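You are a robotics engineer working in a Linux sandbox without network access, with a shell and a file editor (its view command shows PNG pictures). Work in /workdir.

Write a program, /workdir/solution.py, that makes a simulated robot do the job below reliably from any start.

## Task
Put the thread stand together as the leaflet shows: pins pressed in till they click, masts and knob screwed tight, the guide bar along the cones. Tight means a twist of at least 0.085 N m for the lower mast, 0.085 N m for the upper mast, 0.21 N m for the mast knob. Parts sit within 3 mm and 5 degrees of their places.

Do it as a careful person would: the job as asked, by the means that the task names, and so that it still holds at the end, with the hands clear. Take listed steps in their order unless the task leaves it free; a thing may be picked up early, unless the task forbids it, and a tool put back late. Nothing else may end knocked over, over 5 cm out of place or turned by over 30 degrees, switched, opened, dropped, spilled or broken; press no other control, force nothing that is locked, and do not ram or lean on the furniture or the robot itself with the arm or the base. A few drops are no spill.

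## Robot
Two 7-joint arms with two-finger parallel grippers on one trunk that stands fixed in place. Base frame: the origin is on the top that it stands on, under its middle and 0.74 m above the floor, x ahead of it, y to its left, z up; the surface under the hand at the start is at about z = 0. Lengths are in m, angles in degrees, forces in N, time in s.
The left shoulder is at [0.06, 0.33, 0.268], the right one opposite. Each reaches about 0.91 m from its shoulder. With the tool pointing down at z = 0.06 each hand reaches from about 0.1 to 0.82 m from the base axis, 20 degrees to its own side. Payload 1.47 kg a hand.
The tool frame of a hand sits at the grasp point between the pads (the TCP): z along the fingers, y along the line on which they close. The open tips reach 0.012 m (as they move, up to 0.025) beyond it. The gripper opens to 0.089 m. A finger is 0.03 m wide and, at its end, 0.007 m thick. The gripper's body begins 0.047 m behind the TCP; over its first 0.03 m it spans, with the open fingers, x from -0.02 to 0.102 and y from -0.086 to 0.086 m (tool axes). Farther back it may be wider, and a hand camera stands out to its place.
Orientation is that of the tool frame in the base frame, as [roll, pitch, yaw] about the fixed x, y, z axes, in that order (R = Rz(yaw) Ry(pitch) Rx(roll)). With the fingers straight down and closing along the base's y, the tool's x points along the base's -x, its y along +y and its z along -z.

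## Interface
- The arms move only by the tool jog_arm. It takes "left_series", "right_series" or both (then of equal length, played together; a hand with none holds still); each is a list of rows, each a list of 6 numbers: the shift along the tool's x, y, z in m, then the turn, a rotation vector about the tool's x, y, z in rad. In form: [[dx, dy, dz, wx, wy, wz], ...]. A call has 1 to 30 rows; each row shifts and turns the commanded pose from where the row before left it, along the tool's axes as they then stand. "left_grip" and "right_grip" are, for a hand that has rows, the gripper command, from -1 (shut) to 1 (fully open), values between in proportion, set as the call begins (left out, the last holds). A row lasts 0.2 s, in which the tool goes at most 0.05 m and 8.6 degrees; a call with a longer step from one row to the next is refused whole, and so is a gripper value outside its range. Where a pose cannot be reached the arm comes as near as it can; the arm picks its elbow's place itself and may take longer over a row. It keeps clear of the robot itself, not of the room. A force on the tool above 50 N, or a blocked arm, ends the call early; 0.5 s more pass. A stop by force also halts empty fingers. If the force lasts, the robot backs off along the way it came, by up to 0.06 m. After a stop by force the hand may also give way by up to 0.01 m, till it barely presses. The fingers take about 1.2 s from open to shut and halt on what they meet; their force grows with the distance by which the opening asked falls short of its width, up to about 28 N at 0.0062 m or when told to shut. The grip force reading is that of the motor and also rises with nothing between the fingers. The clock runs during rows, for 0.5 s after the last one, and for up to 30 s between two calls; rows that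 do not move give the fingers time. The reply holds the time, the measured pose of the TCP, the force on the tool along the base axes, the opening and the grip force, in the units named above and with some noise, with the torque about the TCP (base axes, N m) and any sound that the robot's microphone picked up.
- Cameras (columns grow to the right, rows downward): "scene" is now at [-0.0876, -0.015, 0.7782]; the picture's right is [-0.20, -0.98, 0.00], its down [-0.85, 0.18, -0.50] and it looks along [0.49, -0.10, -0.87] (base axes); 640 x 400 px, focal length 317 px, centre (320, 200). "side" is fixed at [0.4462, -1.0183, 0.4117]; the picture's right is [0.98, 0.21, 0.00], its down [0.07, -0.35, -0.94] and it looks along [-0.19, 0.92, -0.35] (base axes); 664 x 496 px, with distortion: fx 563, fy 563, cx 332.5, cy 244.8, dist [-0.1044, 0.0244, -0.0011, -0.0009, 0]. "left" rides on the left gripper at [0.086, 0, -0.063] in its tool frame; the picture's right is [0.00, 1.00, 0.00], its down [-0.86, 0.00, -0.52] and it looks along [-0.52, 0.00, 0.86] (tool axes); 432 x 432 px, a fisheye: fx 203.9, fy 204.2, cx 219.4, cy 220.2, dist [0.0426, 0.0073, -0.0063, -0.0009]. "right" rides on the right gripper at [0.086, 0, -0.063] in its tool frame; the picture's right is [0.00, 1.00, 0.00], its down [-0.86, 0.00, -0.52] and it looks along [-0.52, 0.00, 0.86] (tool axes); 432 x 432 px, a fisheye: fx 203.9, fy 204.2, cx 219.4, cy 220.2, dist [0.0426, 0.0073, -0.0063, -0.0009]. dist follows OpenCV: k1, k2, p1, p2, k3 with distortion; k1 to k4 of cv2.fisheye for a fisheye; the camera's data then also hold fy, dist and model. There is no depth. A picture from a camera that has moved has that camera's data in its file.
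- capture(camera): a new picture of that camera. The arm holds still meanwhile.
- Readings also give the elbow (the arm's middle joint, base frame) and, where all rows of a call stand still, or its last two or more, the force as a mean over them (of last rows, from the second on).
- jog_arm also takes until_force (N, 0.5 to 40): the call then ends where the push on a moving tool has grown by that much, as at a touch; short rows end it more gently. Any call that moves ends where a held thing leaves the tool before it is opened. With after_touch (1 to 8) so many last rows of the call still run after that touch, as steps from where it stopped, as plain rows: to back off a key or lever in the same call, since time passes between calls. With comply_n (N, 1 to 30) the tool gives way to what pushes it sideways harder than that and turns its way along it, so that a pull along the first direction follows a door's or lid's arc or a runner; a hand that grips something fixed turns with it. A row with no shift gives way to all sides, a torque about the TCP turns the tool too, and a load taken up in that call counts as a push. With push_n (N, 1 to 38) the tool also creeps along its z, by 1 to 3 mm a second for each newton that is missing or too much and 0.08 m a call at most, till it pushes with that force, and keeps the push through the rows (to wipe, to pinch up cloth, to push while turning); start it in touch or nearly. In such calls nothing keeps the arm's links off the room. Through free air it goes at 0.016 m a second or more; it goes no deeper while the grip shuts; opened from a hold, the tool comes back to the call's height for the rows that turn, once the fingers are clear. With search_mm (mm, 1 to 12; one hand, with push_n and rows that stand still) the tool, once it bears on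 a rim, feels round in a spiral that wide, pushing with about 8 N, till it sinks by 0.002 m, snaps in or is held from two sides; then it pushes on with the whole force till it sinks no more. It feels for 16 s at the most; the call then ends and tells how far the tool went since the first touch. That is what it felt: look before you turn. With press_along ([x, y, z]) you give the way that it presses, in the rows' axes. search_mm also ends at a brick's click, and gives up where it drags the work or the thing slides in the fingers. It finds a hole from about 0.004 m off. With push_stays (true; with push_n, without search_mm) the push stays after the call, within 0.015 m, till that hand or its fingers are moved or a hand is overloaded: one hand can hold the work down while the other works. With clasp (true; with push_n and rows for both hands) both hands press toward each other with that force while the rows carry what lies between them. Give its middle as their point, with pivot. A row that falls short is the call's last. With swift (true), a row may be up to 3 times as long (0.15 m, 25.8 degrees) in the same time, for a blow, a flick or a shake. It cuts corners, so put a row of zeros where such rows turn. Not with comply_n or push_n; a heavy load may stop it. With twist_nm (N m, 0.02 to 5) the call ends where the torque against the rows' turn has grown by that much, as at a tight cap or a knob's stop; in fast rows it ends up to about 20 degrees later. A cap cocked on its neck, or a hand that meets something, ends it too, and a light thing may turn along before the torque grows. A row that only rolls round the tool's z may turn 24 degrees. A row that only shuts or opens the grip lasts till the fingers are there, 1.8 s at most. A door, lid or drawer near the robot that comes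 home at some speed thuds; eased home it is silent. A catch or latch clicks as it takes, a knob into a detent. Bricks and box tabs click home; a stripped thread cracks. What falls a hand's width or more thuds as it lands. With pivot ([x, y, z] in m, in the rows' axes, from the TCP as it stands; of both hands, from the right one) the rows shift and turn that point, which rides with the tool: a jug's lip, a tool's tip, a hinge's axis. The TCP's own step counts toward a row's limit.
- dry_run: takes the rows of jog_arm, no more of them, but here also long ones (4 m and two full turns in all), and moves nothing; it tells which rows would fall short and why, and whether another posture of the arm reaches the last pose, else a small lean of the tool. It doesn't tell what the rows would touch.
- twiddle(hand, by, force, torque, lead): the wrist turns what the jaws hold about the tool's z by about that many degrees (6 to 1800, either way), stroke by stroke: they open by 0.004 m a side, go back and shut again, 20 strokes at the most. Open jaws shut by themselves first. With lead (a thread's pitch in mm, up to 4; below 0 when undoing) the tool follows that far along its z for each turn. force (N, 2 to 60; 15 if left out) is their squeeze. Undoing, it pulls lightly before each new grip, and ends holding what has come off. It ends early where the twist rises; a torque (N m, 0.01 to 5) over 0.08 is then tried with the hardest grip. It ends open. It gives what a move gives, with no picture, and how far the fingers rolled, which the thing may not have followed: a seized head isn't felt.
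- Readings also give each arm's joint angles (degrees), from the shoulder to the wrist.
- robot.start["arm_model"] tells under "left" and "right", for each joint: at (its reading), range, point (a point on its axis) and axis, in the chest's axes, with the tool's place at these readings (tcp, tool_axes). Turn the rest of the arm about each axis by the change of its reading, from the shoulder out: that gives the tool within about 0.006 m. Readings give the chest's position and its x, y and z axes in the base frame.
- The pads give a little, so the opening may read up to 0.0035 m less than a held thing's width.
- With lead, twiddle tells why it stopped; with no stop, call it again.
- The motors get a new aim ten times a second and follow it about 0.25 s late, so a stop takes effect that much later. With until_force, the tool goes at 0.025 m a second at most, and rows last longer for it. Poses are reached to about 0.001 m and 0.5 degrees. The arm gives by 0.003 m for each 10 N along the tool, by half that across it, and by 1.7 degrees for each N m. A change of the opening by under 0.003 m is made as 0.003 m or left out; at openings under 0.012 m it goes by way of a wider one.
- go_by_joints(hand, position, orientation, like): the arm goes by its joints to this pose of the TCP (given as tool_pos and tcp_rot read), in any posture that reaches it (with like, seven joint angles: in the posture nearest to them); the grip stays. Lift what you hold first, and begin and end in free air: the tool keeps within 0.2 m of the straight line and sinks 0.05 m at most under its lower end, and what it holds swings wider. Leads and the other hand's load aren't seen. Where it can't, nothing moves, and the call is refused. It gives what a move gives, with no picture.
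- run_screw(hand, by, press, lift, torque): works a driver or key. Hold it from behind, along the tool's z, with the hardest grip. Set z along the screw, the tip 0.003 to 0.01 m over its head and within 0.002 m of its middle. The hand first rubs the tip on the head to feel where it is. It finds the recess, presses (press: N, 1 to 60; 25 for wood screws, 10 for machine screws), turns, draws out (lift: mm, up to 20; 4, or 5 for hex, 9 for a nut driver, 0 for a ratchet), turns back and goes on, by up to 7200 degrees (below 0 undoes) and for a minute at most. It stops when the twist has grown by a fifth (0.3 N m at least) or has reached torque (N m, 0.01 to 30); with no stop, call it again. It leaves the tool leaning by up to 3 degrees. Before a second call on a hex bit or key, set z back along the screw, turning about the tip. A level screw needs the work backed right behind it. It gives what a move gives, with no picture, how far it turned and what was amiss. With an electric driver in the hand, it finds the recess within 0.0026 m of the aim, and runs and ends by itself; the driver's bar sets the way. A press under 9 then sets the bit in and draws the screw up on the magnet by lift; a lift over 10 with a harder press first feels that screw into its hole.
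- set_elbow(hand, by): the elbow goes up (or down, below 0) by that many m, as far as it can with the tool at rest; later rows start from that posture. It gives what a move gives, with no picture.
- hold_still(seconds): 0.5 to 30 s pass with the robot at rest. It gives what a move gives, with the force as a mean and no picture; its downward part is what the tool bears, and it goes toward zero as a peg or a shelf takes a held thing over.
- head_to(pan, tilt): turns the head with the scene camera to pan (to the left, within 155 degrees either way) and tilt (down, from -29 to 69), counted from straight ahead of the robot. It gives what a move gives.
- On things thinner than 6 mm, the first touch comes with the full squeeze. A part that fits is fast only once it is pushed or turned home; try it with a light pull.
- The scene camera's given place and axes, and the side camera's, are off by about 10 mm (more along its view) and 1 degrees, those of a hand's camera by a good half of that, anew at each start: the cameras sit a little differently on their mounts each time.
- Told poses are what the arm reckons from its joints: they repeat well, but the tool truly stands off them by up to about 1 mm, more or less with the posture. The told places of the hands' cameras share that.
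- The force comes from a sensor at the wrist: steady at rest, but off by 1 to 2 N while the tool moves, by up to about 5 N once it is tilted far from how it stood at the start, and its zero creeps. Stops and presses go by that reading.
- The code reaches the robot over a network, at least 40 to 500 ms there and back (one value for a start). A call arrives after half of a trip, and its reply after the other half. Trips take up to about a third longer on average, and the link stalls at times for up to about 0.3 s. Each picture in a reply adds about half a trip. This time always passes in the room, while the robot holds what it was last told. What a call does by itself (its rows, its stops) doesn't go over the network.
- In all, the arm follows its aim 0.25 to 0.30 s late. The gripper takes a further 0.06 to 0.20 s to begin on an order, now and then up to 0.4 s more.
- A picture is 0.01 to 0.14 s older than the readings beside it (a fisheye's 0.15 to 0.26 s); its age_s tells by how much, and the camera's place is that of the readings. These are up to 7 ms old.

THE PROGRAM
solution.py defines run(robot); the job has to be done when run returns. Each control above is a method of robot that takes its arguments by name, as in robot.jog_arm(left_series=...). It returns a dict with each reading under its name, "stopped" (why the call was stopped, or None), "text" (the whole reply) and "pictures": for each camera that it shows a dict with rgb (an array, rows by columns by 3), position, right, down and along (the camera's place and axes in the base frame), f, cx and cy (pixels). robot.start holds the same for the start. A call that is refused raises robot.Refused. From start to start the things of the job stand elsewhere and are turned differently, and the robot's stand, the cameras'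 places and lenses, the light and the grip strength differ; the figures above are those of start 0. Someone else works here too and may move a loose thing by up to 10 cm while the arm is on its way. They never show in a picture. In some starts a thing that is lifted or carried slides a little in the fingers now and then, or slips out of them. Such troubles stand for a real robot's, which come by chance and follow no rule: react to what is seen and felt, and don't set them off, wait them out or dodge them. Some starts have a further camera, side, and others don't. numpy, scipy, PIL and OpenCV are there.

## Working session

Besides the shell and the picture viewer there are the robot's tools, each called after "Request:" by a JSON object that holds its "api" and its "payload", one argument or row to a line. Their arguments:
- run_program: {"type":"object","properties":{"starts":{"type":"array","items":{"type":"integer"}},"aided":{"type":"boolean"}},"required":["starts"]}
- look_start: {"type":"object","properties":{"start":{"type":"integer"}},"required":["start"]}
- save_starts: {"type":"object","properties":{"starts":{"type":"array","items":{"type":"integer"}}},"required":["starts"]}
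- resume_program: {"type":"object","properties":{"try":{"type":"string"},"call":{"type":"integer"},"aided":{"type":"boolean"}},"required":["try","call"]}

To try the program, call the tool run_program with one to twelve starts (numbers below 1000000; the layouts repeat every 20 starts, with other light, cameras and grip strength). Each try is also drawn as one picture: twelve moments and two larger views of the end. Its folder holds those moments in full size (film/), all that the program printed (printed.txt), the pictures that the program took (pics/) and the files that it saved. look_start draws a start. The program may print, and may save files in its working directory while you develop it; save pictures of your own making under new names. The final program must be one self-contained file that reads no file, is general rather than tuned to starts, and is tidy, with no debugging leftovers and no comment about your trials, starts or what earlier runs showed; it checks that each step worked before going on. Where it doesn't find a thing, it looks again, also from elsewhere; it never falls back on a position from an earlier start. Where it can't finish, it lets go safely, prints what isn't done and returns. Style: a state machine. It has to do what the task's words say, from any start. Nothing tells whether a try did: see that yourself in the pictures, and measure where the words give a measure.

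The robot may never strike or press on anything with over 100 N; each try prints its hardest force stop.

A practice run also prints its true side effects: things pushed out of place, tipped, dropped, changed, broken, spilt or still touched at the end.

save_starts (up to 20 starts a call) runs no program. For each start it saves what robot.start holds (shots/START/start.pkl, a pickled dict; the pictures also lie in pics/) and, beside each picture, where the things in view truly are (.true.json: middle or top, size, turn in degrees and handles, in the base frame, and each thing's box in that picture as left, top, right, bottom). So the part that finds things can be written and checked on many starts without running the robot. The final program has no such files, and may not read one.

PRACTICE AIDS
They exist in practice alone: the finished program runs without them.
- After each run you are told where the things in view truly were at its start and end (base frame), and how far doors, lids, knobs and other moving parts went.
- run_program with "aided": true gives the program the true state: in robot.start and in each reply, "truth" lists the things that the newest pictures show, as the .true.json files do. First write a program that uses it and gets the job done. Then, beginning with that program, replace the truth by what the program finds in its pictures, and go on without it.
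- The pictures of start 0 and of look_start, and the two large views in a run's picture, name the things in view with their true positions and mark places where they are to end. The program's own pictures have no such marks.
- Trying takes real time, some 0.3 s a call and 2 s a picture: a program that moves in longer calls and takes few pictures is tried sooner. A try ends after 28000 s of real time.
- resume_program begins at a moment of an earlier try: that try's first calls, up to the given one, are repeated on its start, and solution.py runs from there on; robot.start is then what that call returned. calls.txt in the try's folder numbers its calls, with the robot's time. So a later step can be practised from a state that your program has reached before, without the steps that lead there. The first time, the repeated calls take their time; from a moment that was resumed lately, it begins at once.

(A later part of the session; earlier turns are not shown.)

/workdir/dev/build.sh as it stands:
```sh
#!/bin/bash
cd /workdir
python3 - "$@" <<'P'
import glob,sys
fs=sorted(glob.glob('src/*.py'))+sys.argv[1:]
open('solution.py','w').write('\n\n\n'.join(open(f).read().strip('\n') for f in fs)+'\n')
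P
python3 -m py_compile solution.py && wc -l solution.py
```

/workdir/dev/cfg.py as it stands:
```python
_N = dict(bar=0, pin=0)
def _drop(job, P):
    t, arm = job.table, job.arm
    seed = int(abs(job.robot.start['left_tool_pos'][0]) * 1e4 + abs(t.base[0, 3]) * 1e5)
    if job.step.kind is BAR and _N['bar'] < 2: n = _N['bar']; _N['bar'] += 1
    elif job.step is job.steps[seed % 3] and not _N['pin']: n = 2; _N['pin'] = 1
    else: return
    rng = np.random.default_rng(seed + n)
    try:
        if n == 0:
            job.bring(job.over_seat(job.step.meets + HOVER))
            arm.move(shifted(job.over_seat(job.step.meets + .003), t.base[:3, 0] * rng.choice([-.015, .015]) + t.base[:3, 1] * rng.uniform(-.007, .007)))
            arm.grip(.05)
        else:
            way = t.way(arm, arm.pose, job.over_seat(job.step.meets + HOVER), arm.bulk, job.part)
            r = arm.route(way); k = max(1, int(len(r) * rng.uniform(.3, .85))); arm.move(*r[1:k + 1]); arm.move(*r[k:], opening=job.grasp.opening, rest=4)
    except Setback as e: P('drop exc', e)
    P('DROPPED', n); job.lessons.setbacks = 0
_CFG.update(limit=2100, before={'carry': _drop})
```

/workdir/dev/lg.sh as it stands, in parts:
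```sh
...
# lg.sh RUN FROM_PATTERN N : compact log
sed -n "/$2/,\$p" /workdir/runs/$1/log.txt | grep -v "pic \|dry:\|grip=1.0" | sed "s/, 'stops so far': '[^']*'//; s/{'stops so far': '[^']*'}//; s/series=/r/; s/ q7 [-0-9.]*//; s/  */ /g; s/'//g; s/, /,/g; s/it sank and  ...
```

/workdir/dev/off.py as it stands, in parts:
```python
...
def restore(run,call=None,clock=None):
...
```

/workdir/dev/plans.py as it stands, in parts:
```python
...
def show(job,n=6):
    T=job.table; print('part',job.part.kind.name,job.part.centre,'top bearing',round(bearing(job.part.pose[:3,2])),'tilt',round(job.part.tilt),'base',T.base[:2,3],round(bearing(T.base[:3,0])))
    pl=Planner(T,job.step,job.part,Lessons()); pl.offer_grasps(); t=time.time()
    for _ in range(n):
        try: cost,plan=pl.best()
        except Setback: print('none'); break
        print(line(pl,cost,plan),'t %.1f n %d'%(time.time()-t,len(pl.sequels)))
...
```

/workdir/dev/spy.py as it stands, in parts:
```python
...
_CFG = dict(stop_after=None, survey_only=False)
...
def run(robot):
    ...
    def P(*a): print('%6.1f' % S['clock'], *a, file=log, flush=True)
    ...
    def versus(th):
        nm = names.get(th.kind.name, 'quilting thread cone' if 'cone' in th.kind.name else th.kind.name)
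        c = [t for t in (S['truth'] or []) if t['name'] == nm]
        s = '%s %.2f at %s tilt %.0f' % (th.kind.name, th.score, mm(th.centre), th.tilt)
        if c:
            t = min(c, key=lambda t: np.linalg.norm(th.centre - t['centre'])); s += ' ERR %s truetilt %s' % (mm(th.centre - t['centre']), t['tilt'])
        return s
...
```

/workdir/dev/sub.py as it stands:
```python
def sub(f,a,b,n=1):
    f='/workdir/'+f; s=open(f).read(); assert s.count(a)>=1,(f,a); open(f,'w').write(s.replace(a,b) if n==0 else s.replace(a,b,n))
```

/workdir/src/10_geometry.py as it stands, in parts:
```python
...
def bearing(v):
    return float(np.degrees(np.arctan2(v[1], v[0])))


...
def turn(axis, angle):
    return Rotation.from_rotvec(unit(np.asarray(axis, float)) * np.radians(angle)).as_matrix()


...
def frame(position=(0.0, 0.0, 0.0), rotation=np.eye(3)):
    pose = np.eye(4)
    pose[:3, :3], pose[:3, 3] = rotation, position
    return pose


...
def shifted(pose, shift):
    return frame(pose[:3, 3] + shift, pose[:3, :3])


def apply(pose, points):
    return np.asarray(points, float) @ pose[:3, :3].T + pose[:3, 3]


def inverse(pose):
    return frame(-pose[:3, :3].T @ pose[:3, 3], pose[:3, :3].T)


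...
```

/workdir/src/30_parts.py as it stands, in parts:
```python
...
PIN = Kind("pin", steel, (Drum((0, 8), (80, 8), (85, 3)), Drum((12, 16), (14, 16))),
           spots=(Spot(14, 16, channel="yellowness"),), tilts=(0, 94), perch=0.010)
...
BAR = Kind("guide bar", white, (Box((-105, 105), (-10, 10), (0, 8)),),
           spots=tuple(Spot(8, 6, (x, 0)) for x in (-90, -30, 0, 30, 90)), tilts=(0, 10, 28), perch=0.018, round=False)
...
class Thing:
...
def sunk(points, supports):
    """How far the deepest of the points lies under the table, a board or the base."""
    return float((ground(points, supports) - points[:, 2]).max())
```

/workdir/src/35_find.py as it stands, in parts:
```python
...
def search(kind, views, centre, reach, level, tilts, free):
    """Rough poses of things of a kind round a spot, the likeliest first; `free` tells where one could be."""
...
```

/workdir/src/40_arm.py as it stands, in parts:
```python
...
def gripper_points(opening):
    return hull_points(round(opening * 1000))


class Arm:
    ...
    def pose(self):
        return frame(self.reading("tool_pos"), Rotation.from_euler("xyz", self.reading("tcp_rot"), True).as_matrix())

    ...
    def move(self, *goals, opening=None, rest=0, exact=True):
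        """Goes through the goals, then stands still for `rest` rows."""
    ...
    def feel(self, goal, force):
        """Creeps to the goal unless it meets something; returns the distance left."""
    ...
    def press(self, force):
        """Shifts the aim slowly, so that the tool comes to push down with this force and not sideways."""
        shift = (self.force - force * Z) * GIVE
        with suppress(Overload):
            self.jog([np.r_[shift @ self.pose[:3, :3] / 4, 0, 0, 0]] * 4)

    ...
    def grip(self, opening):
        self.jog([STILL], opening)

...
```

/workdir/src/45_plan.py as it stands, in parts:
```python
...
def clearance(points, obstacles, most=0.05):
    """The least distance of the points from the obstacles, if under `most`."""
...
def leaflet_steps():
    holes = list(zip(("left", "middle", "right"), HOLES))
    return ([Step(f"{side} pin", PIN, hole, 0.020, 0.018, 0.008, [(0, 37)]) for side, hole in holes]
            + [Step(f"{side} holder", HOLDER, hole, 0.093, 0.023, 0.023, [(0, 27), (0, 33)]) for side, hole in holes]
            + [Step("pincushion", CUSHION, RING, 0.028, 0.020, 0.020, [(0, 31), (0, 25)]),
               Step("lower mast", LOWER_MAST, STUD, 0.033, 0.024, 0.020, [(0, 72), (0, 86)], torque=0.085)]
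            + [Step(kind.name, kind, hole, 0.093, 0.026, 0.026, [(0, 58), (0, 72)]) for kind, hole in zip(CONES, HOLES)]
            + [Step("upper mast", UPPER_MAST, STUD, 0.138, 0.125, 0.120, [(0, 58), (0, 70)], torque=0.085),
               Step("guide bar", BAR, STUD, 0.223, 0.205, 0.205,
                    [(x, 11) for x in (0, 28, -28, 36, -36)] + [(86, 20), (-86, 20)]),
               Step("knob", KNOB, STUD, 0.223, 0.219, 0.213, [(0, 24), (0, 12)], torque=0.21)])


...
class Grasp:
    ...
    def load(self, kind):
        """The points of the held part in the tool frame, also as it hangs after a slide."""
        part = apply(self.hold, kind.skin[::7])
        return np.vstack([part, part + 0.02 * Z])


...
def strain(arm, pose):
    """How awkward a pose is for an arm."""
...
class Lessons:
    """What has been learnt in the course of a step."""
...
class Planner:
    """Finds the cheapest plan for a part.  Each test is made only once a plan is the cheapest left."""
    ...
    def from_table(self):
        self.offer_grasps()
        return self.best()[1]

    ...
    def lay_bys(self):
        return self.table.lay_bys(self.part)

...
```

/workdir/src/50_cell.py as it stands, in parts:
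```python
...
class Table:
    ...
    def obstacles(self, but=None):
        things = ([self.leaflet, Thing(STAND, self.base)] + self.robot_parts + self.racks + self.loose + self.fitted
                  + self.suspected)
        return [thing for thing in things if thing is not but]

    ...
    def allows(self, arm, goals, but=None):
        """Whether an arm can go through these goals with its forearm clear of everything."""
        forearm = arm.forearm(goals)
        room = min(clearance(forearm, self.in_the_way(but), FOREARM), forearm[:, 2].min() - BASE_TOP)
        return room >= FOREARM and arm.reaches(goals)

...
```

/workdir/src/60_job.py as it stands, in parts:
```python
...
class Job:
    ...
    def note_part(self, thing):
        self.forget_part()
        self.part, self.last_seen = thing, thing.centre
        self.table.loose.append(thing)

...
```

Request:
{"api": "run_program", "payload": {
  "starts": [80,20,58,50,59,54],
  "aided": true
}}

```text
start 80: the program ran to its end; ended at 1624 s after 564 calls; force stops 2, the hardest at 117 N; side effects: none; picture: runs/041_start80/film.png
truly, at the start (base frame, m): thread stand base middle [0.253, -0.08, 0.017], turned -97.0 degrees; cone holder middle [0.216, 0.298, 0.026], turned 168.0 degrees; quilting thread cone middle [0.348, -0.398, 0.058], turned 82.0 degrees; cone holder middle [0.311, 0.224, 0.026], turned -171.0 degrees; quilting thread cone middle [0.428, -0.514, 0.022], turned 87.0 degrees; cone holder middle [0.389, 0.052, 0.023], turned -25.0 degrees; quilting thread cone middle [0.424, -0.206, 0.022], turned -34.0 degrees; stand pincushion middle [0.254, 0.099, 0.027], turned -133.0 degrees; guide bar middle [0.166, -0.361, 0.022], turned -97.0 degrees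; cone pin middle [0.387, 0.242, 0.053], turned -97.0 degrees; cone pin middle [0.379, 0.177, 0.053], turned -97.0 degrees; cone pin middle [0.371, 0.113, 0.053], turned -97.0 degrees; lower mast middle [0.245, -0.285, 0.067], turned -97.0 degrees; upper mast middle [0.225, -0.454, 0.06], turned -97.0 degrees; mast knob middle [0.233, -0.339, 0.019], turned 171.0 degrees; thread stand leaflet middle [0.56, -0.139, 0.133], turned -94.0 degrees
truly, at the end (base frame, m): thread stand base middle [0.253, -0.08, 0.017], turned -97.0 degrees; cone holder middle [0.208, -0.159, 0.041], turned 155.0 degrees; quilting thread cone middle [0.228, 0.007, 0.076], turned 163.0 degrees; cone holder middle [0.218, -0.076, 0.041], turned 161.0 degrees; quilting thread cone middle [0.219, -0.076, 0.076], turned 37.0 degrees; cone holder middle [0.229, 0.009, 0.041], turned -17.0 degrees; quilting thread cone middle [0.208, -0.161, 0.076], turned 20.0 degrees; stand pincushion middle [0.282, -0.166, 0.039], turned -160.0 degrees; guide bar middle [0.297, -0.085, 0.209], turned 83.0 degrees; cone pin middle [0.208, -0.16, 0.051], turned -102.0 degrees; cone pin middle [0.218, -0.076, 0.051], turned -131.0 degrees; cone pin middle [0.228, 0.009, 0.051], turned -134.0 degrees; lower mast middle [0.298, -0.085, 0.079], turned -58.0 degrees; upper mast middle [0.298, -0.085, 0.172], turned -16.0 degrees; mast knob middle [0.298, -0.085, 0.224], turned -146.0 degrees; cone board middle [0.253, -0.372, 0.011], turned -97.0 degrees
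Setback with the middle holder: the part is not where it was
Setback with the guide bar: the part is not in its place
Setback with the guide bar: the part is not in its place
The thread stand is together.
sim 1623 real 4266 cpu 221 rss 386 middle holder/pick: part is not where it was; guide bar/check: part is not in its place; guide bar/check: part is not in its place

start 20: the program ran to its end; ended at 1454 s after 509 calls; force stops 0; side effects: none; picture: runs/041_start20/film.png
truly, at the start (base frame, m): thread stand base middle [0.253, -0.08, 0.017], turned -97.0 degrees; cone holder middle [0.216, 0.298, 0.026], turned 168.0 degrees; quilting thread cone middle [0.348, -0.398, 0.058], turned 82.0 degrees; cone holder middle [0.311, 0.224, 0.026], turned -171.0 degrees; quilting thread cone middle [0.428, -0.514, 0.022], turned 87.0 degrees; cone holder middle [0.389, 0.052, 0.023], turned -25.0 degrees; quilting thread cone middle [0.424, -0.206, 0.022], turned -34.0 degrees; stand pincushion middle [0.254, 0.099, 0.027], turned -133.0 degrees; guide bar middle [0.166, -0.361, 0.022], turned -97.0 degrees; cone pin middle [0.387, 0.242, 0.053], turned -97.0 degrees; cone pin middle [0.379, 0.177, 0.053], turned -97.0 degrees; cone pin middle [0.371, 0.113, 0.053], turned -97.0 degrees; lower mast middle [0.245, -0.285, 0.067], turned -97.0 degrees; upper mast middle [0.225, -0.454, 0.06], turned -97.0 degrees; mast knob middle [0.233, -0.339, 0.019], turned 171.0 degrees; thread stand leaflet middle [0.56, -0.139, 0.133], turned -94.0 degrees
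truly, at the end (base frame, m): thread stand base middle [0.253, -0.08, 0.017], turned -97.0 degrees; cone holder middle [0.208, -0.16, 0.041], turned 167.0 degrees; quilting thread cone middle [0.228, 0.008, 0.076], turned 162.0 degrees; cone holder middle [0.218, -0.076, 0.041], turned 132.0 degrees; quilting thread cone middle [0.218, -0.075, 0.076], turned 126.0 degrees; cone holder middle [0.228, 0.008, 0.041], turned -18.0 degrees; quilting thread cone middle [0.207, -0.16, 0.076], turned 32.0 degrees; stand pincushion middle [0.284, -0.166, 0.039], turned -164.0 degrees; guide bar middle [0.298, -0.085, 0.209], turned 83.0 degrees; cone pin middle [0.208, -0.16, 0.051], turned -103.0 degrees; cone pin middle [0.218, -0.075, 0.051], turned -154.0 degrees; cone pin middle [0.229, 0.009, 0.051], turned -119.0 degrees; lower mast middle [0.298, -0.085, 0.079], turned -73.0 degrees; upper mast middle [0.298, -0.085, 0.172], turned -14.0 degrees; mast knob middle [0.298, -0.085, 0.224], turned -153.0 degrees; cone board middle [0.253, -0.372, 0.011], turned -97.0 degrees
Setback with the guide bar: the part is not in its place
Setback with the guide bar: the part is not in its place
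The thread stand is together.
sim 1454 real 3683 cpu 188 rss 391 guide bar/check: part is not in its place; guide bar/check: part is not in its place

start 58: the program ran to its end; ended at 820 s after 383 calls; force stops 0; side effects: none; picture: runs/041_start58/film.png
truly, at the start (base frame, m): thread stand base middle [0.275, 0.026, 0.017], turned -84.0 degrees; cone holder middle [0.209, 0.445, 0.018], turned 149.0 degrees; quilting thread cone middle [0.501, -0.225, 0.05], turned 153.0 degrees; cone holder middle [0.212, 0.291, 0.026], turned -84.0 degrees; quilting thread cone middle [0.533, -0.299, 0.022], turned 108.0 degrees; cone holder middle [0.268, 0.369, 0.026], turned 150.0 degrees; quilting thread cone middle [0.432, -0.137, 0.058], turned 154.0 degrees; stand pincushion middle [0.39, 0.371, 0.023], turned -159.0 degrees; guide bar middle [0.251, -0.268, 0.022], turned -84.0 degrees; cone pin middle [0.335, 0.369, 0.053], turned -84.0 degrees; cone pin middle [0.342, 0.304, 0.053], turned -84.0 degrees; cone pin middle [0.348, 0.239, 0.053], turned -84.0 degrees; lower mast middle [0.312, -0.177, 0.067], turned -84.0 degrees; upper mast middle [0.33, -0.346, 0.06], turned -84.0 degrees; mast knob middle [0.341, -0.24, 0.019], turned -56.0 degrees; thread stand leaflet middle [0.576, 0.078, 0.133], turned -81.0 degrees
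truly, at the end (base frame, m): thread stand base middle [0.275, 0.026, 0.017], turned -84.0 degrees; cone holder middle [0.209, 0.445, 0.018], turned 149.0 degrees; quilting thread cone middle [0.501, -0.225, 0.05], turned 153.0 degrees; cone holder middle [0.212, 0.291, 0.026], turned -84.0 degrees; quilting thread cone middle [0.533, -0.299, 0.022], turned 108.0 degrees; cone holder middle [0.268, 0.369, 0.026], turned 150.0 degrees; quilting thread cone middle [0.432, -0.137, 0.058], turned 154.0 degrees; stand pincushion middle [0.39, 0.371, 0.023], turned -159.0 degrees; guide bar middle [0.251, -0.268, 0.022], turned -84.0 degrees; cone pin middle [0.457, 0.128, 0.006], turned 179.0 degrees; cone pin middle [0.24, 0.022, 0.051], turned -142.0 degrees; cone pin middle [0.231, 0.107, 0.052], turned -123.0 degrees; lower mast middle [0.312, -0.177, 0.067], turned -84.0 degrees; upper mast middle [0.33, -0.346, 0.06], turned -84.0 degrees; mast knob middle [0.341, -0.24, 0.019], turned -56.0 degrees; pin board middle [0.272, 0.297, 0.011], turned -84.0 degrees
Setback with the right pin: stopped in row 4 (left hand): the held thing left the tool; the commanded pose is now the measured one
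Setback with the right pin: stopped in row 1 (left hand): the held thing left the tool; the commanded pose is now the measured one
Setback with the right pin: something is in the fingers' way
Setback with the right pin: something is in the fingers' way
Not done: right pin, left holder, middle holder, right holder, pincushion, lower mast, red cone, yellow cone, blue cone, upper mast, guide bar, knob (no pin is to be seen)
sim 820 real 1780 cpu 233 rss 380 right pin/fasten: DROP; right pin/recover: DROP; right pin/pick: g is in the fingers' way; right pin/pick: g is in the fingers' way

start 50: the program ran to its end; ended at 1615 s after 591 calls; force stops 1, the hardest at 55 N; side effects: none; picture: runs/041_start50/film.png
truly, at the start (base frame, m): thread stand base middle [0.272, -0.011, 0.017], turned -88.0 degrees; cone holder middle [0.131, 0.418, 0.018], turned 10.0 degrees; quilting thread cone middle [0.405, -0.192, 0.058], turned 126.0 degrees; cone holder middle [0.303, 0.307, 0.026], turned 104.0 degrees; quilting thread cone middle [0.389, -0.42, 0.058], turned -115.0 degrees; cone holder middle [0.219, 0.183, 0.026], turned -88.0 degrees; quilting thread cone middle [0.478, -0.28, 0.05], turned -94.0 degrees; stand pincushion middle [0.294, 0.209, 0.027], turned 23.0 degrees; guide bar middle [0.228, -0.302, 0.022], turned -88.0 degrees; cone pin middle [0.357, 0.327, 0.053], turned -88.0 degrees; cone pin middle [0.359, 0.262, 0.053], turned -88.0 degrees; cone pin middle [0.361, 0.197, 0.053], turned -88.0 degrees; lower mast middle [0.295, -0.215, 0.067], turned -88.0 degrees; upper mast middle [0.3, -0.385, 0.06], turned -88.0 degrees; mast knob middle [0.275, -0.344, 0.019], turned -174.0 degrees; thread stand leaflet middle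 [0.523, 0.118, 0.133], turned -88.0 degrees
truly, at the end (base frame, m): thread stand base middle [0.272, -0.011, 0.017], turned -89.0 degrees; cone holder middle [0.24, -0.097, 0.041], turned -53.0 degrees; quilting thread cone middle [0.235, 0.072, 0.076], turned 172.0 degrees; cone holder middle [0.238, -0.012, 0.041], turned 54.0 degrees; quilting thread cone middle [0.239, -0.014, 0.076], turned -36.0 degrees; cone holder middle [0.235, 0.072, 0.041], turned -98.0 degrees; quilting thread cone middle [0.24, -0.097, 0.076], turned -53.0 degrees; stand pincushion middle [0.314, -0.093, 0.039], turned -5.0 degrees; guide bar middle [0.419, 0.067, 0.01], turned 92.0 degrees; cone pin middle [0.24, -0.097, 0.051], turned -159.0 degrees; cone pin middle [0.237, -0.012, 0.051], turned -133.0 degrees; cone pin middle [0.235, 0.073, 0.051], turned -116.0 degrees; lower mast middle [0.317, -0.01, 0.079], turned -57.0 degrees; upper mast middle [0.317, -0.01, 0.172], turned -26.0 degrees; mast knob middle [0.275, -0.344, 0.019], turned -174.0 degrees; cone board middle [0.315, -0.299, 0.011], turned -88.0 degrees
truly, parts that move: pizza box inner wall turns from 90 (shut) to 0 (open) degrees: 0 at the start, 0 to 0 on the way, 0 at the end
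Setback with the right pin: stopped in row 4 (left hand): the held thing left the tool; the commanded pose is now the measured one
Setback with the blue cone: the part is not where it was
Setback with the guide bar: the part is not in its place
Not done: guide bar, knob (no guide bar is to be seen)
sim 1615 real 3754 cpu 508 rss 391 right pin/fasten: DROP; blue cone/pick: part is not where it was; guide bar/check: part is not in its place

start 59: the program ran to its end; ended at 1457 s after 533 calls; force stops 0; side effects: none; picture: runs/041_start59/film.png
truly, at the start (base frame, m): thread stand base middle [0.226, -0.087, 0.017], turned -78.0 degrees; cone holder middle [-0.004, 0.192, 0.018], turned 63.0 degrees; quilting thread cone middle [0.382, -0.302, 0.058], turned -2.0 degrees; cone holder middle [0.186, 0.257, 0.026], turned 106.0 degrees; quilting thread cone middle [0.452, -0.436, 0.058], turned -145.0 degrees; cone holder middle [0.138, 0.093, 0.026], turned -78.0 degrees; quilting thread cone middle [0.387, -0.219, 0.058], turned -171.0 degrees; stand pincushion middle [0.324, 0.168, 0.023], turned -118.0 degrees; guide bar middle [0.236, -0.382, 0.022], turned -78.0 degrees; cone pin middle [0.247, 0.26, 0.053], turned -78.0 degrees; cone pin middle [0.261, 0.197, 0.053], turned -78.0 degrees; cone pin middle [0.275, 0.133, 0.053], turned -78.0 degrees; lower mast middle [0.286, -0.284, 0.067], turned -78.0 degrees; upper mast middle [0.322, -0.45, 0.06], turned -78.0 degrees; mast knob middle [0.302, -0.528, 0.011], turned 90.0 degrees; thread stand leaflet middle [0.544, -0.141, 0.133], turned -73.0 degrees
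truly, at the end (base frame, m): thread stand base middle [0.226, -0.088, 0.017], turned -78.0 degrees; cone holder middle [0.173, -0.012, 0.041], turned -167.0 degrees; quilting thread cone middle [0.171, -0.013, 0.076], turned 57.0 degrees; cone holder middle [0.21, -0.179, 0.041], turned 121.0 degrees; quilting thread cone middle [0.191, -0.096, 0.076], turned -66.0 degrees; cone holder middle [0.191, -0.095, 0.041], turned -66.0 degrees; quilting thread cone middle [0.21, -0.181, 0.076], turned -150.0 degrees; stand pincushion middle [0.282, -0.159, 0.039], turned -152.0 degrees; guide bar middle [0.27, -0.077, 0.209], turned 103.0 degrees; cone pin middle [0.21, -0.178, 0.051], turned -109.0 degrees; cone pin middle [0.173, -0.012, 0.051], turned -107.0 degrees; cone pin middle [0.191, -0.095, 0.051], turned -84.0 degrees; lower mast middle [0.27, -0.078, 0.079], turned -35.0 degrees; upper mast middle [0.27, -0.078, 0.172], turned -3.0 degrees; mast knob middle [0.27, -0.078, 0.224], turned 169.0 degrees; cone board middle [0.322, -0.363, 0.011], turned -78.0 degrees
Setback with the middle pin: stopped in row 4 (left hand): the held thing left the tool; the commanded pose is now the measured one
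Setback with the guide bar: the part is not in its place
Setback with the guide bar: the part is not in its place
The thread stand is together.
sim 1457 real 3816 cpu 225 rss 416 middle pin/fasten: DROP; guide bar/check: part is not in its place; guide bar/check: part is not in its place

start 54: the program ran to its end; ended at 1469 s after 537 calls; force stops 0; side effects: none; picture: runs/041_start54/film.png
truly, at the start (base frame, m): thread stand base middle [0.306, -0.076, 0.017], turned -77.0 degrees; cone holder middle [0.125, 0.248, 0.022], turned -178.0 degrees; quilting thread cone middle [0.565, -0.309, 0.05], turned 107.0 degrees; cone holder middle [0.211, 0.179, 0.026], turned -77.0 degrees; quilting thread cone middle [0.605, -0.484, 0.022], turned 68.0 degrees; cone holder middle [0.217, 0.103, 0.026], turned -77.0 degrees; quilting thread cone middle [0.462, -0.243, 0.058], turned -77.0 degrees; stand pincushion middle [0.285, 0.206, 0.027], turned -78.0 degrees; guide bar middle [0.319, -0.371, 0.022], turned -77.0 degrees; cone pin middle [0.324, 0.272, 0.053], turned -77.0 degrees; cone pin middle [0.338, 0.208, 0.053], turned -77.0 degrees; cone pin middle [0.353, 0.145, 0.053], turned -77.0 degrees; lower mast middle [0.369, -0.272, 0.067], turned -77.0 degrees; upper mast middle [0.407, -0.438, 0.06], turned -77.0 degrees; mast knob middle [0.394, -0.393, 0.019], turned -63.0 degrees; thread stand leaflet middle [0.58, 0.057, 0.133], turned -78.0 degrees
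truly, at the end (base frame, m): thread stand base middle [0.306, -0.076, 0.017], turned -77.0 degrees; cone holder middle [0.292, -0.167, 0.041], turned -95.0 degrees; quilting thread cone middle [0.253, -0.003, 0.077], turned 167.0 degrees; cone holder middle [0.272, -0.084, 0.041], turned -80.0 degrees; quilting thread cone middle [0.273, -0.084, 0.076], turned 100.0 degrees; cone holder middle [0.253, -0.002, 0.041], turned -70.0 degrees; quilting thread cone middle [0.291, -0.167, 0.077], turned -50.0 degrees; stand pincushion middle [0.363, -0.147, 0.039], turned -111.0 degrees; guide bar middle [0.322, -0.113, 0.024], turned 94.0 degrees; cone pin middle [0.291, -0.167, 0.051], turned -77.0 degrees; cone pin middle [0.272, -0.084, 0.051], turned -110.0 degrees; cone pin middle [0.253, -0.001, 0.051], turned -108.0 degrees; lower mast middle [0.35, -0.066, 0.079], turned -44.0 degrees; upper mast middle [0.35, -0.066, 0.172], turned -20.0 degrees; mast knob middle [0.394, -0.394, 0.019], turned -63.0 degrees; cone board middle [0.405, -0.351, 0.011], turned -77.0 degrees
Setback with the right pin: stopped in row 4 (left hand): the held thing left the tool; the commanded pose is now the measured one
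Setback with the guide bar: the part is not in its place
Setback with the guide bar: there is no way to take the guide bar
Setback with the guide bar: there is no way to take the guide bar
Setback with the guide bar: there is no way to take the guide bar
Setback with the guide bar: there is no way to take the guide bar
Setback with the guide bar: there is no way to take the guide bar
Setback with the guide bar: there is no way to take the guide bar
Setback with the guide bar: there is no way to take the guide bar
Setback with the guide bar: there is no way to take the guide bar
Setback with the guide bar: there is no way to take the guide bar
Not done: guide bar, knob (there is no way to take the guide bar)
sim 1469 real 3493 cpu 369 rss 397 right pin/fasten: DROP; guide bar/check: part is not in its place; guide bar/plan: ay to take the guide bar; guide bar/plan: ay to take the guide bar; guide bar/plan: ay to take the guide bar; guide bar/plan: ay to take the guide bar; guide bar/plan: ay to take the guide bar; guide bar/plan: ay to take the guide bar
```

```bash
cd /workdir; grep -n -B9 -A3 "passed its limit" runs/041_start80/log.txt | grep -v "pic \|dry:" | sed "s/series=/r/; s/ q7 [-0-9.]*//; s/  */ /g; s/'//g; s/, /,/g" | cut -c1-210 | head -40; grep -h "DROPPED\|drop exc" runs/041_start*/log.txt | cut -c1-60 | tr '\n' ';'
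```

```text
64- 193.5 jog l r4 -> [231.8,3.9,49.3] F [-1.9,4.0,40.1] w 0.0264 foot -36.0
65- 195.1 jog l r4 -> [231.5,3.8,49.3] F [-0.9,1.6,38.9] w 0.0264 foot -36.0
66- 196.7 jog l r4 -> [231.5,3.8,49.2] F [-1.4,1.1,38.4] w 0.0264 foot -36.1
67- 198.3 jog l r4 -> [231.5,3.8,49.2] F [-1.3,2.8,41.6] w 0.0264 foot -36.1
68- 199.8 jog l r4 -> [231.2,3.9,49.1] F [0.3,0.8,38.1] w 0.026 foot -36.2
69- 201.4 jog l r4 -> [231.5,4.1,49.0] F [0.2,0.9,38.1] w 0.026 foot -36.3
70- 203.0 jog l r4 -> [231.5,4.3,48.9] F [-0.4,0.3,40.1] w 0.026 foot -36.4
71- 204.6 jog l r4 -> [231.6,4.4,48.8] F [-0.1,0.6,40.2] w 0.026 foot -36.5
72- 206.1 jog l r4 -> [231.6,4.5,48.8] F [-0.1,0.7,39.9] w 0.026 foot -36.5
73: 207.2 jog l r4 -> [229.4,7.5,46.8] F [-1.2,2.0,3.9] w 0.0257 {stopped: row 2 (left): the force on the tool passed its limit at 117 N (the readings are from after,heard: snap} foot -38.5
74- 207.2 CHECK left pin call 96
75- 208.1 jog l r1 grip=-0.42 -> [229.6,7.5,46.8] F [-0.7,1.3,3.6] w 0.0257 foot -38.5
76- 210.0 NEXT left pin call 98
--
90- 238.6 jog l force=2.0 r14 -> [217.1,-75.6,62.8] F [0.1,-0.2,0.4] w 0.0081 {stopped: row 14 (left): touch} foot 18.7
91- 255.9 jog l mm=4 n=15 along=3 r5 -> [217.7,-77.2,55.6] F [1.2,5.0,3.9] w 0.0081 {the left too: [0.0002,-0.0016,-0.0046]} foot 11.5
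92- 255.9 FASTEN middle pin call 111
93- 257.5 jog l r4 -> [217.7,-77.2,55.5] F [0.2,8.1,11.6] w 0.0081 foot 11.4
94- 259.0 jog l r4 -> [217.7,-77.2,55.5] F [-0.4,7.4,13.4] w 0.0081 foot 11.4
95- 260.6 jog l r4 -> [217.8,-77.2,55.5] F [-1.5,7.6,17.7] w 0.0081 foot 11.4
96- 262.1 jog l r4 -> [217.8,-77.1,55.3] F [-1.2,5.1,20.0] w 0.0081 foot 11.2
97- 263.7 jog l r4 -> [217.8,-77.3,54.9] F [-0.4,3.9,21.1] w 0.0081 foot 10.8
98- 265.3 jog l r4 -> [218.0,-77.5,52.1] F [-0.7,5.1,23.8] w 0.0081 foot 8.0
99: 266.8 jog l r4 -> [218.0,-77.0,48.7] F [-0.3,0.0,1.1] w 0.0081 {stopped: row 4 (left): the force on the tool passed its limit at 50 N (the readings are from after ,heard: snap} foot 4.6
100- 266.8 CHECK middle pin call 118
101- 268.2 jog l r1 grip=-0.42 -> [218.0,-77.0,48.6] F [0.0,0.2,0.6] w 0.0257 foot 4.5
102- 269.9 NEXT middle pin call 120
 204.7 DROPPED 2;1017.8 DROPPED 0;1103.5 DROPPED 1; 221.3 DROPPED 2; 957.8 DROPPED 0; 219.2 DROPPED 2;1012.1 DROPPED 0; 237.6 DROPPED 2; 193.2 DROPPED 2; 911.0 DROPPED 0;1097.6 DROPPED 1; 156.4 DROPPED 2;1096.5 DROPPED 0;1220.1 DROPPED 1;
```

```bash
cd /workdir && for s in 58 54; do grep -m1 -B16 -A7 "SETBACK" runs/041_start$s/log.txt | grep -v "pic \|dry:" | sed "s/series=/r/; s/ q7 [-0-9.]*//; s/  */ /g; s/'//g; s/, /,/g; s/it sank and bears again,or is held from two sides/sank/" | cut -c1-170; echo; done
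```

```text
 264.6 jog l r4 -> [248.0,-65.8,45.7] F [-3.3,5.1,19.7] w 0.0264 foot 1.8
 266.1 jog l r4 -> [248.0,-65.8,45.7] F [-1.8,3.1,19.3] w 0.0264 foot 1.8
 267.5 jog l r4 -> [248.0,-66.2,45.7] F [-2.5,3.9,25.7] w 0.0269 foot 1.8
 270.3 jog l r4 -> [246.8,-67.0,45.6] F [-4.6,4.0,30.2] w 0.0213 foot 1.7
 272.3 jog l r4 -> [246.8,-67.2,45.4] F [-3.9,5.6,34.6] w 0.0236 foot 1.5
 273.7 jog l r4 -> [246.9,-67.0,45.4] F [-3.8,4.5,36.0] w 0.0236 foot 1.5
 275.2 jog l r4 -> [246.7,-67.2,45.3] F [-2.9,4.8,38.0] w 0.024 foot 1.4
 276.6 jog l r4 -> [246.8,-67.0,45.4] F [-2.9,4.5,39.8] w 0.024 foot 1.5
 278.1 jog l r4 -> [247.0,-66.8,45.4] F [-2.7,3.4,39.3] w 0.024 foot 1.5
 279.5 jog l r4 -> [246.9,-66.8,45.4] F [-1.4,2.9,38.7] w 0.024 foot 1.5
 281.0 jog l r4 -> [247.0,-66.5,45.5] F [-0.9,1.3,37.9] w 0.0236 foot 1.6
 282.4 jog l r4 -> [247.1,-66.5,45.4] F [-1.3,2.0,40.1] w 0.024 foot 1.5
 283.9 jog l r4 -> [246.9,-66.6,45.5] F [-0.1,1.6,39.7] w 0.024 foot 1.6
 285.3 jog l r4 -> [246.9,-66.6,45.5] F [-0.2,1.6,39.7] w 0.024 foot 1.6
 286.7 jog l r4 -> [246.9,-66.6,45.5] F [-0.1,1.7,39.6] w 0.024 foot 1.6
 289.0 jog l r4 -> [246.9,-62.6,45.9] F [-1.6,0.2,3.5] w 0.0257 {stopped: row 4 (left): the held thing left the tool} foot 2.0
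 289.0 SETBACK stopped in row 4 (left hand): the held thing left the tool; the commanded pose is now the measured one
 289.0 RECOVER right pin call 139
 290.1 jog l r1 grip=-0.42 -> [247.2,-62.4,45.9] F [-0.4,-0.2,1.8] w 0.0257 {stopped: row 1 (left): the held thing left the tool} foot 2.0
 290.1 SETBACK stopped in row 1 (left hand): the held thing left the tool; the commanded pose is now the measured one
 290.1 RECOVER right pin call 140
 291.0 jog l r1 grip=-0.42 -> [247.1,-62.5,45.9] F [0.4,-0.1,0.5] w 0.0257 foot 2.0
 296.6 jog l r16 grip=1.0 -> [276.6,25.5,239.9] F [0.4,-0.1,0.2] w 0.0887 

 219.2 jog l r9 grip=-0.42 -> [289.6,-169.0,104.4] F [0.2,0.0,0.3] w 0.0257 {heard: thud} foot 60.0
 219.2 DROPPED 2
 219.2 CARRY right pin call 106
 220.5 FIT right pin call 108
 223.9 jog l force=2.0 r12 -> [290.5,-167.6,60.8] F [0.0,0.2,0.3] w 0.0257 foot 16.4
 241.9 jog l mm=4 n=15 along=3 r5 -> [292.6,-168.1,45.1] F [-0.1,0.4,8.8] w 0.0257 {the left too: [0.0011,-0.0002,0.0001]} foot 0.7
 241.9 FASTEN right pin call 110
 243.4 jog l r4 -> [292.4,-168.1,45.0] F [0.0,0.0,10.1] w 0.0257 foot 0.6
 244.9 jog l r4 -> [292.3,-168.2,45.0] F [-0.8,3.2,14.9] w 0.0259 foot 0.6
 246.3 jog l r4 -> [292.3,-168.2,45.0] F [-1.2,2.5,16.0] w 0.0259 foot 0.6
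 247.8 jog l r4 -> [292.2,-168.2,44.9] F [-1.5,4.2,21.1] w 0.0264 foot 0.5
 249.3 jog l r4 -> [292.1,-168.2,44.9] F [-1.6,4.4,24.0] w 0.0264 foot 0.5
 250.7 jog l r4 -> [292.2,-168.2,44.9] F [-2.3,4.5,27.2] w 0.0269 foot 0.5
 252.8 jog l r4 -> [292.5,-168.0,43.9] F [-2.6,6.8,32.0] w 0.0271 foot -0.5
 256.1 jog l r4 -> [292.3,-167.7,44.3] F [-0.4,3.1,6.3] w 0.0228 {stopped: row 4 (left): the held thing left the tool} foot -0.1
 256.1 SETBACK stopped in row 4 (left hand): the held thing left the tool; the commanded pose is now the measured one
 256.1 RECOVER right pin call 118
 257.0 jog l r1 grip=-0.42 -> [292.3,-167.8,44.4] F [-0.3,3.0,5.8] w 0.0228 foot 0.0
 262.5 jog l r15 grip=1.0 -> [306.3,-76.7,240.3] F [0.3,0.0,0.2] w 0.0888 
 267.0 jog l r18 grip=1.0 -> [306.5,-76.5,240.2] F [0.3,0.2,0.1] w 0.0888 
 271.5 jog l r18 grip=1.0 -> [306.4,-77.0,240.0] F [0.5,-0.1,0.2] w 0.0888 
```

```bash
cd /workdir && grep -ho "passed its limit at [0-9]* N" runs/*/log.txt | sort | uniq -c | awk '{printf "%sx%sN ",$1,$6}'; echo; cat > /tmp/s1.py <<'E'
import re,glob,collections
rows=[]
for f in sorted(glob.glob('runs/0[2-4]*/log.txt')):
    if f[5:8]<'024': continue
    L=[l for l in open(f).read().split('\n') if 'pic ' not in l]
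    for i,l in enumerate(L):
        if 'snap' in l and 'jog' in l:
            j=i-1
            while 'jog' not in L[j]: j-=1
            g=lambda s:(eval(re.search(r'-> (\[[^\]]*\])',s)[1])[2],eval(re.search(r'F (\[[^\]]*\])',s)[1]))
            z0,F0=g(L[j]); z1,F1=g(l); m=re.search(r'limit at (\d+)',l)
            rows.append((f[5:-8],'seek' if 'mm=' in l else 'press',z0,F0[2],z1,m and m[1]))
print(len(rows),collections.Counter(r[1] for r in rows))
print(sorted(round(r[3]) for r in rows if r[1]=='press'))
for r in rows:
    if r[3]>27 or r[5]: print(*r)
E
python /tmp/s1.py; sed -n '/DROPPED 2/,/193.5/p' runs/041_start80/log.txt | grep -v "pic \|dry:" | sed "s/series=/r/; s/ q7 [-0-9.]*//; s/  */ /g; s/'//g; s/, /,/g; s/it sank and bears again,or is held from two sides/sank/" | cut -c1-130 | head -14
```

```text
1x117N 15x50N 4x51N 2x53N 3x55N 5x56N 3x62N 1x68N 2x76N 1x83N 
157 Counter({'press': 137, 'seek': 20})
[0, 1, 6, 9, 9, 10, 10, 10, 10, 10, 10, 10, 10, 11, 11, 11, 12, 12, 12, 12, 12, 13, 13, 13, 13, 14, 14, 14, 14, 14, 14, 14, 14, 14, 15, 15, 15, 15, 15, 15, 15, 15, 15, 15, 16, 16, 16, 16, 16, 16, 16, 17, 17, 17, 17, 17, 17, 17, 18, 18, 18, 18, 18, 18, 18, 18, 18, 18, 18, 18, 19, 19, 19, 19, 19, 19, 19, 19, 19, 19, 20, 20, 20, 20, 20, 20, 20, 20, 20, 20, 20, 21, 21, 21, 21, 21, 22, 22, 22, 22, 22, 22, 22, 22, 22, 22, 22, 22, 23, 23, 23, 23, 23, 23, 23, 23, 23, 24, 24, 24, 24, 24, 24, 24, 24, 24, 25, 25, 26, 26, 26, 28, 29, 30, 30, 34, 40]
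031_start52 press 55.2 29.2 48.2 None
032_start48 press 52.5 29.6 48.7 None
032_start66 press 54.6 27.8 51.2 None
040_start71 press 52.9 29.6 49.5 None
041_start50 press 52.4 33.6 48.8 55
041_start80 press 48.8 39.9 46.8 117
041_start80 press 52.1 23.8 48.7 50
 156.4 DROPPED 2
 156.4 CARRY left pin call 74
 157.8 FIT left pin call 76
 159.3 jog l force=2.0 r1 -> [229.0,10.9,101.7] F [0.4,0.1,0.0] w 0.0257 foot 16.4
 179.4 jog l mm=4 n=15 along=3 r5 -> [228.2,9.7,50.8] F [-0.3,-0.2,7.2] w 0.0257 {the left too: [-0.0016,0.0011,-0.0036]} foot -34
 179.4 FASTEN left pin call 78
 181.0 jog l r4 -> [229.1,8.4,50.6] F [-0.6,0.1,11.7] w 0.0257 foot -34.7
 182.5 jog l r4 -> [229.3,7.9,50.5] F [-0.1,-0.2,13.6] w 0.0257 foot -34.8
 184.1 jog l r4 -> [230.6,6.9,50.2] F [-0.1,0.6,17.6] w 0.0257 foot -35.1
 185.7 jog l r4 -> [230.9,5.7,50.0] F [0.4,1.4,22.5] w 0.0257 foot -35.3
 187.2 jog l r4 -> [231.6,5.7,49.8] F [0.0,0.7,24.3] w 0.0257 foot -35.5
 188.8 jog l r4 -> [232.1,4.9,49.8] F [-0.6,2.9,30.2] w 0.026 foot -35.5
 190.4 jog l r4 -> [231.7,4.3,49.5] F [-0.8,3.5,35.1] w 0.026 foot -35.8
 191.9 jog l r4 -> [231.7,4.1,49.4] F [-1.6,2.7,37.1] w 0.0264 foot -35.9
```

```bash
cd /workdir && for s in 80 20 58 50 59 54; do echo "== $s"; awk '/DROPPED/{p=1} /PLAN guide bar/{p=1} /NEXT/{p=0} p' runs/041_start$s/log.txt | grep -E "found| plan |SETBACK|TIP_OVER|DROPPED" | sed "s/  */ /g; s/, /,/g; s/ w [0-9.]* / /; s/stopped in row . (left hand): //; s/; the comm.*//; s/truetilt/tt/; s/ roll [-0-9>]*//" | cut -c1-90 | head -17 | tr '\n' '|'; echo; done
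```

```text
== 80
 156.4 DROPPED 2| 996.4 ASIDE plan right lean 20 slant 20 cost 3.96 cpu 0.9|1041.6 found guide bar 1.04 at [293.3,-426.8,12.6] tilt 2 ERR [0.3,0.2,0.6] tt 0|1073.2 plan right lean 0 slant 2 cost 0.62 cpu 0.2|1096.5 DROPPED 0|1107.2 SETBACK the part is not in its place|1173.3 found guide bar 1.09 at [381.7,-156.2,4.9] tilt 3 ERR [0.7,0.8,0.9] tt 0|1200.2 plan right lean 0 slant 3 cost 0.62 cpu 0.2|1220.1 DROPPED 1|1230.3 SETBACK the part is not in its place|1293.4 found guide bar 1.09 at [366.6,-132.7,4.0] tilt 0 ERR [0.6,1.3,0.0] tt 0|1293.4 plan right lean 20 slant 20 cost 1.10 cpu 0.2|
== 20
 204.7 DROPPED 2| 915.4 ASIDE plan right lean 20 slant 20 cost 3.96 cpu 1.0| 959.9 found guide bar 1.01 at [291.6,-427.1,12.0] tilt 0 ERR [0.6,-0.1,0.0] tt 0| 994.7 plan right lean 0 slant 0 cost 0.61 cpu 0.2|1017.8 DROPPED 0|1028.6 SETBACK the part is not in its place|1056.3 found guide bar 0.93 at [354.8,-77.6,21.1] tilt 8 ERR [0.8,0.4,2.1] tt 169|1056.3 plan right lean 20 slant 28 cost 0.75 cpu 0.2|1103.5 DROPPED 1|1113.5 SETBACK the part is not in its place|1140.9 found guide bar 0.99 at [374.7,-66.7,18.2] tilt 6 ERR [0.7,0.3,1.2] tt 170|1140.9 plan right lean 20 slant 26 cost 0.64 cpu 0.4|
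== 58
 237.6 DROPPED 2| 289.0 SETBACK the held thing left the tool| 290.1 SETBACK the held thing left the tool| 360.1 found pin 0.49 at [458.0,128.2,6.6] tilt 93 ERR [1.0,0.2,0.6] tt 93| 360.1 ASIDE plan left lean 120 slant 27 cost 1.01 cpu 2.3| 381.5 SETBACK something is in the fingers' way| 396.0 found pin 0.56 at [458.0,127.9,6.9] tilt 94 ERR [1.0,-0.1,0.9] tt 93| 396.0 ASIDE plan left lean 120 slant 26 cost 0.89 cpu 2.5| 417.9 SETBACK something is in the fingers' way|
== 50
 221.3 DROPPED 2| 271.0 SETBACK the held thing left the tool| 337.0 found pin 0.51 at [304.8,89.4,24.8] tilt 88 ERR [0.8,-0.6,0.8] tt 90| 337.0 plan left lean 50 slant 38 cost 1.69 cpu 0.2| 375.4 plan left lean 0 slant 0 cost 0.00 cpu 0.1| 927.7 plan right lean 35 slant 35 cost 0.90 cpu 0.3| 957.8 DROPPED 0| 968.2 SETBACK the part is not in its place|
== 59
 193.2 DROPPED 2| 227.5 SETBACK the held thing left the tool| 272.5 found pin 0.49 at [202.4,-63.3,62.5] tilt 0 ERR [-0.6,-0.3,-0.5] tt 0| 272.5 plan left lean 0 slant 0 cost 0.00 cpu 0.3| 882.3 plan right lean 20 slant 20 cost 0.50 cpu 0.2| 911.0 DROPPED 0| 921.4 SETBACK the part is not in its place| 983.3 found guide bar 0.79 at [211.1,-8.1,24.0] tilt 0 ERR [0.1,-0.1,0.0] tt 180|1012.0 ASIDE plan right lean 0 slant 0 cost 3.75 cpu 1.6|1053.1 found guide bar 0.99 at [366.7,-365.3,18.6] tilt 4 ERR [-0.3,-0.3,-0.4] tt 176|1053.1 plan right lean 0 slant 4 cost 0.19 cpu 0.2|1097.6 DROPPED 1|1106.8 SETBACK the part is not in its place|1169.5 found guide bar 1.04 at [367.7,-248.9,12.0] tilt 0 ERR [-0.3,0.1,0.0] tt 180|1195.4 plan right lean 0 slant 0 cost 0.61 cpu 0.2|
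== 54
 219.2 DROPPED 2| 256.1 SETBACK the held thing left the tool| 313.3 found pin 0.54 at [335.7,-106.1,26.3] tilt 94 ERR [0.7,-0.1,0.3] tt 93| 327.3 plan right lean 62 slant 32 cost 1.41 cpu 0.2| 390.0 plan right lean 0 slant 0 cost 0.00 cpu 0.1| 983.4 plan right lean 0 slant 0 cost 0.04 cpu 0.2|1012.1 DROPPED 0|1022.9 SETBACK the part is not in its place|1047.3 found guide bar 0.68 at [320.9,-115.5,24.4] tilt 2 ERR [-1.1,-2.5,0.4] tt 0|1047.3 SETBACK there is no way to take the guide bar|1086.8 found guide bar 0.83 at [320.6,-115.3,25.0] tilt 2 ERR [-1.4,-2.3,1.0] tt 0|1118.8 SETBACK there is no way to take the guide bar|1135.0 found guide bar 0.82 at [320.4,-115.2,24.0] tilt 0 ERR [-1.6,-2.2,0.0] tt 0|1135.0 SETBACK there is no way to take the guide bar|1173.3 found guide bar 0.82 at [320.6,-115.2,24.0] tilt 0 ERR [-1.4,-2.2,0.0] tt 0|1201.0 SETBACK there is no way to take the guide bar|1218.9 found guide bar 0.81 at [320.7,-115.5,24.0] tilt 0 ERR [-1.3,-2.5,0.0] tt 0|
```

```bash
cd /workdir && cat > /tmp/ed.py <<'E'
exec(open('dev/sub.py').read())
sub('src/45_plan.py','[(86, 20), (-86, 20)]','[(x, 20) for x in (86, -86, 100, -100)]')
E
python /tmp/ed.py
cat > /tmp/b3.py <<'E'
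__name__='x'
exec(open('/workdir/dev/plans.py').read())
job,R=restore('041_start54',clock=1030); job.note_part(Thing(BAR,frame([.321,-.115,.02],turn(Z,94)))); show(job,2)
E
python /tmp/b3.py
cat > dev/cfg_edge.py <<'E'
_N = dict(bar=0)
def _low(job, P):
    arm = job.arm
    if job.step.kind is not PIN or 'snap' in arm.heard: return
    arm.press(0); p = arm.pose
    if job.step is job.steps[0]:
        arm.grip(.026); arm.feel(shifted(p, -.012 * Z), 3.0); P('HOUSING', round(1000 * (p[2, 3] - arm.pose[2, 3]), 2), arm.force); arm.move(p)
    arm.grip(.0125); arm.feel(shifted(p, -.02 * Z), 3.0); P('COLLAR', round(1000 * (p[2, 3] - arm.pose[2, 3]), 2), arm.force); arm.grip(0)
_g = grasps
def grasps(step, part, supports, most):
    return [g for g in _g(step, part, supports, most) if step.name != 'middle pin' or 15 < g.lean < 25]
def _skip(job, P):
    if job.steps[2].part:
        job.reviewed = True
        for s in job.steps[3:-2]: s.part = True
def _drop(job, P):
    t, arm = job.table, job.arm
    if job.step.kind is not BAR: return
    _N['bar'] += 1
    if _N['bar'] > 1: _CFG['limit'] = 0; return
    done = False
    try:
        for cost, spot in t.lay_bys(job.part):
            for yaw, sgn, flip in itertools.product((0, 30, -30, 60, -60), (1, -1), (0, 180)):
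                R = turn(Z, bearing(spot - arm.foot) + yaw + 90 * sgn) @ turn(X, -sgn * 82)
                goal = frame(spot + .075 * Z, R @ turn(Z, flip)) @ inverse(job.grasp.hold); pts = apply(goal, arm.bulk)
                if done or clearance(np.vstack([pts, pts + .05 * Z]), t.obstacles(job.part)) < .012 or sunk(pts, t.supports) > -.008 or strain(arm, goal) > 9: continue
                way = t.way(arm, arm.pose, goal, arm.bulk, job.part)
                if t.allows(arm, way, job.part):
                    arm.move(*way); arm.grip(.04); arm.move(shifted(goal @ frame(-.04 * Z), .01 * Z), exact=False); arm.move(shifted(goal, .2 * Z), exact=False); arm.grip(0); done = True
    except Setback as e: P('drop exc', e)
    P('EDGE DROP', done)
    if not done: _CFG['limit'] = 0
_CFG.update(limit=520, before={'carry': _drop, 'fasten': _low, 'next': _skip})
E
cat > /tmp/b4.py <<'E'
__name__='x'
exec(open('/workdir/dev/plans.py').read())
for run in ('041_start80','041_start59','041_start54','041_start50','040_start62','040_start63','040_start67','040_start71','040_start76'):
    R=pickle.load(open(f'/workdir/runs/{run}/rec.pkl','rb')); call=[k for k,c in R['ck'].items() if sum(c['done'])==3][0]
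    job,_=restore(run,call=call); t=job.table; job.step=job.steps[-2]; job.part=[x for x in t.loose if x.kind is BAR][0]
    plan=Planner(t,job.step,job.part,Lessons()).from_table(); arm=plan.arm; g=plan.grasp; bulk=np.vstack([gripper_points(.02),g.load(BAR)]); ok=[]
    for cost,spot in t.lay_bys(job.part):
        for yaw,sgn,flip in itertools.product(range(0,360,30),(1,-1),(0,180)):
            Rr=turn(Z,yaw)@turn(X,-sgn*82); goal=frame(spot+.075*Z,Rr@turn(Z,flip))@inverse(g.hold); pts=apply(goal,bulk)
            if clearance(np.vstack([pts,pts+.05*Z]),t.obstacles(job.part))>.012 and sunk(pts,t.supports)<-.008: ok.append(round(strain(arm,goal),1))
    print(run,round(g.lean),sorted(map(float,ok))[:4])
E
python /tmp/b4.py
```

```text
part guide bar [ 0.32 -0.12  0.02] top bearing 0 tilt 0 base [ 0.31 -0.08] 103
up     12.6 right lean   0 end 1 slant  0-> 0 roll   71->  60 strain 0.0->0.0 crowd 1.2->0.3 at [ 0.13 -0.04] dir 120 t 1.6 n 1
up     12.7 right lean   0 end 1 slant  0-> 0 roll   71-> -47 strain 0.0->0.0 crowd 1.2->0.0 at [ 0.44 -0.29] dir -30 t 1.8 n 2
041_start80 35 [12.4, 12.4]
041_start59 20 [0.0, 0.0, 0.0, 0.0]
041_start54 0 [0.0, 0.0, 0.0, 0.0]
041_start50 20 []
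040_start62 0 [0.0, 0.0, 0.0, 0.0]
040_start63 20 [0.9, 0.9, 4.2, 4.2]
040_start67 20 []
040_start71 20 [0.3, 0.3, 0.3, 0.3]
040_start76 0 []
```

```bash
cd /workdir && sed -i 's/itertools.product((0, 30, -30, 60, -60), (1, -1), (0, 180))/itertools.product(range(0, 360, 30), (1, -1), (0, 180))/; s/R = turn(Z, bearing(spot - arm.foot) + yaw + 90 \* sgn)/R = turn(Z, yaw)/; s/strain(arm, goal) > 9/strain(arm, goal) > 2/' dev/cfg_edge.py && cp dev/cfg_edge.py dev/cfg.py && dev/build.sh dev/spy.py
```

```text
2217 solution.py
```

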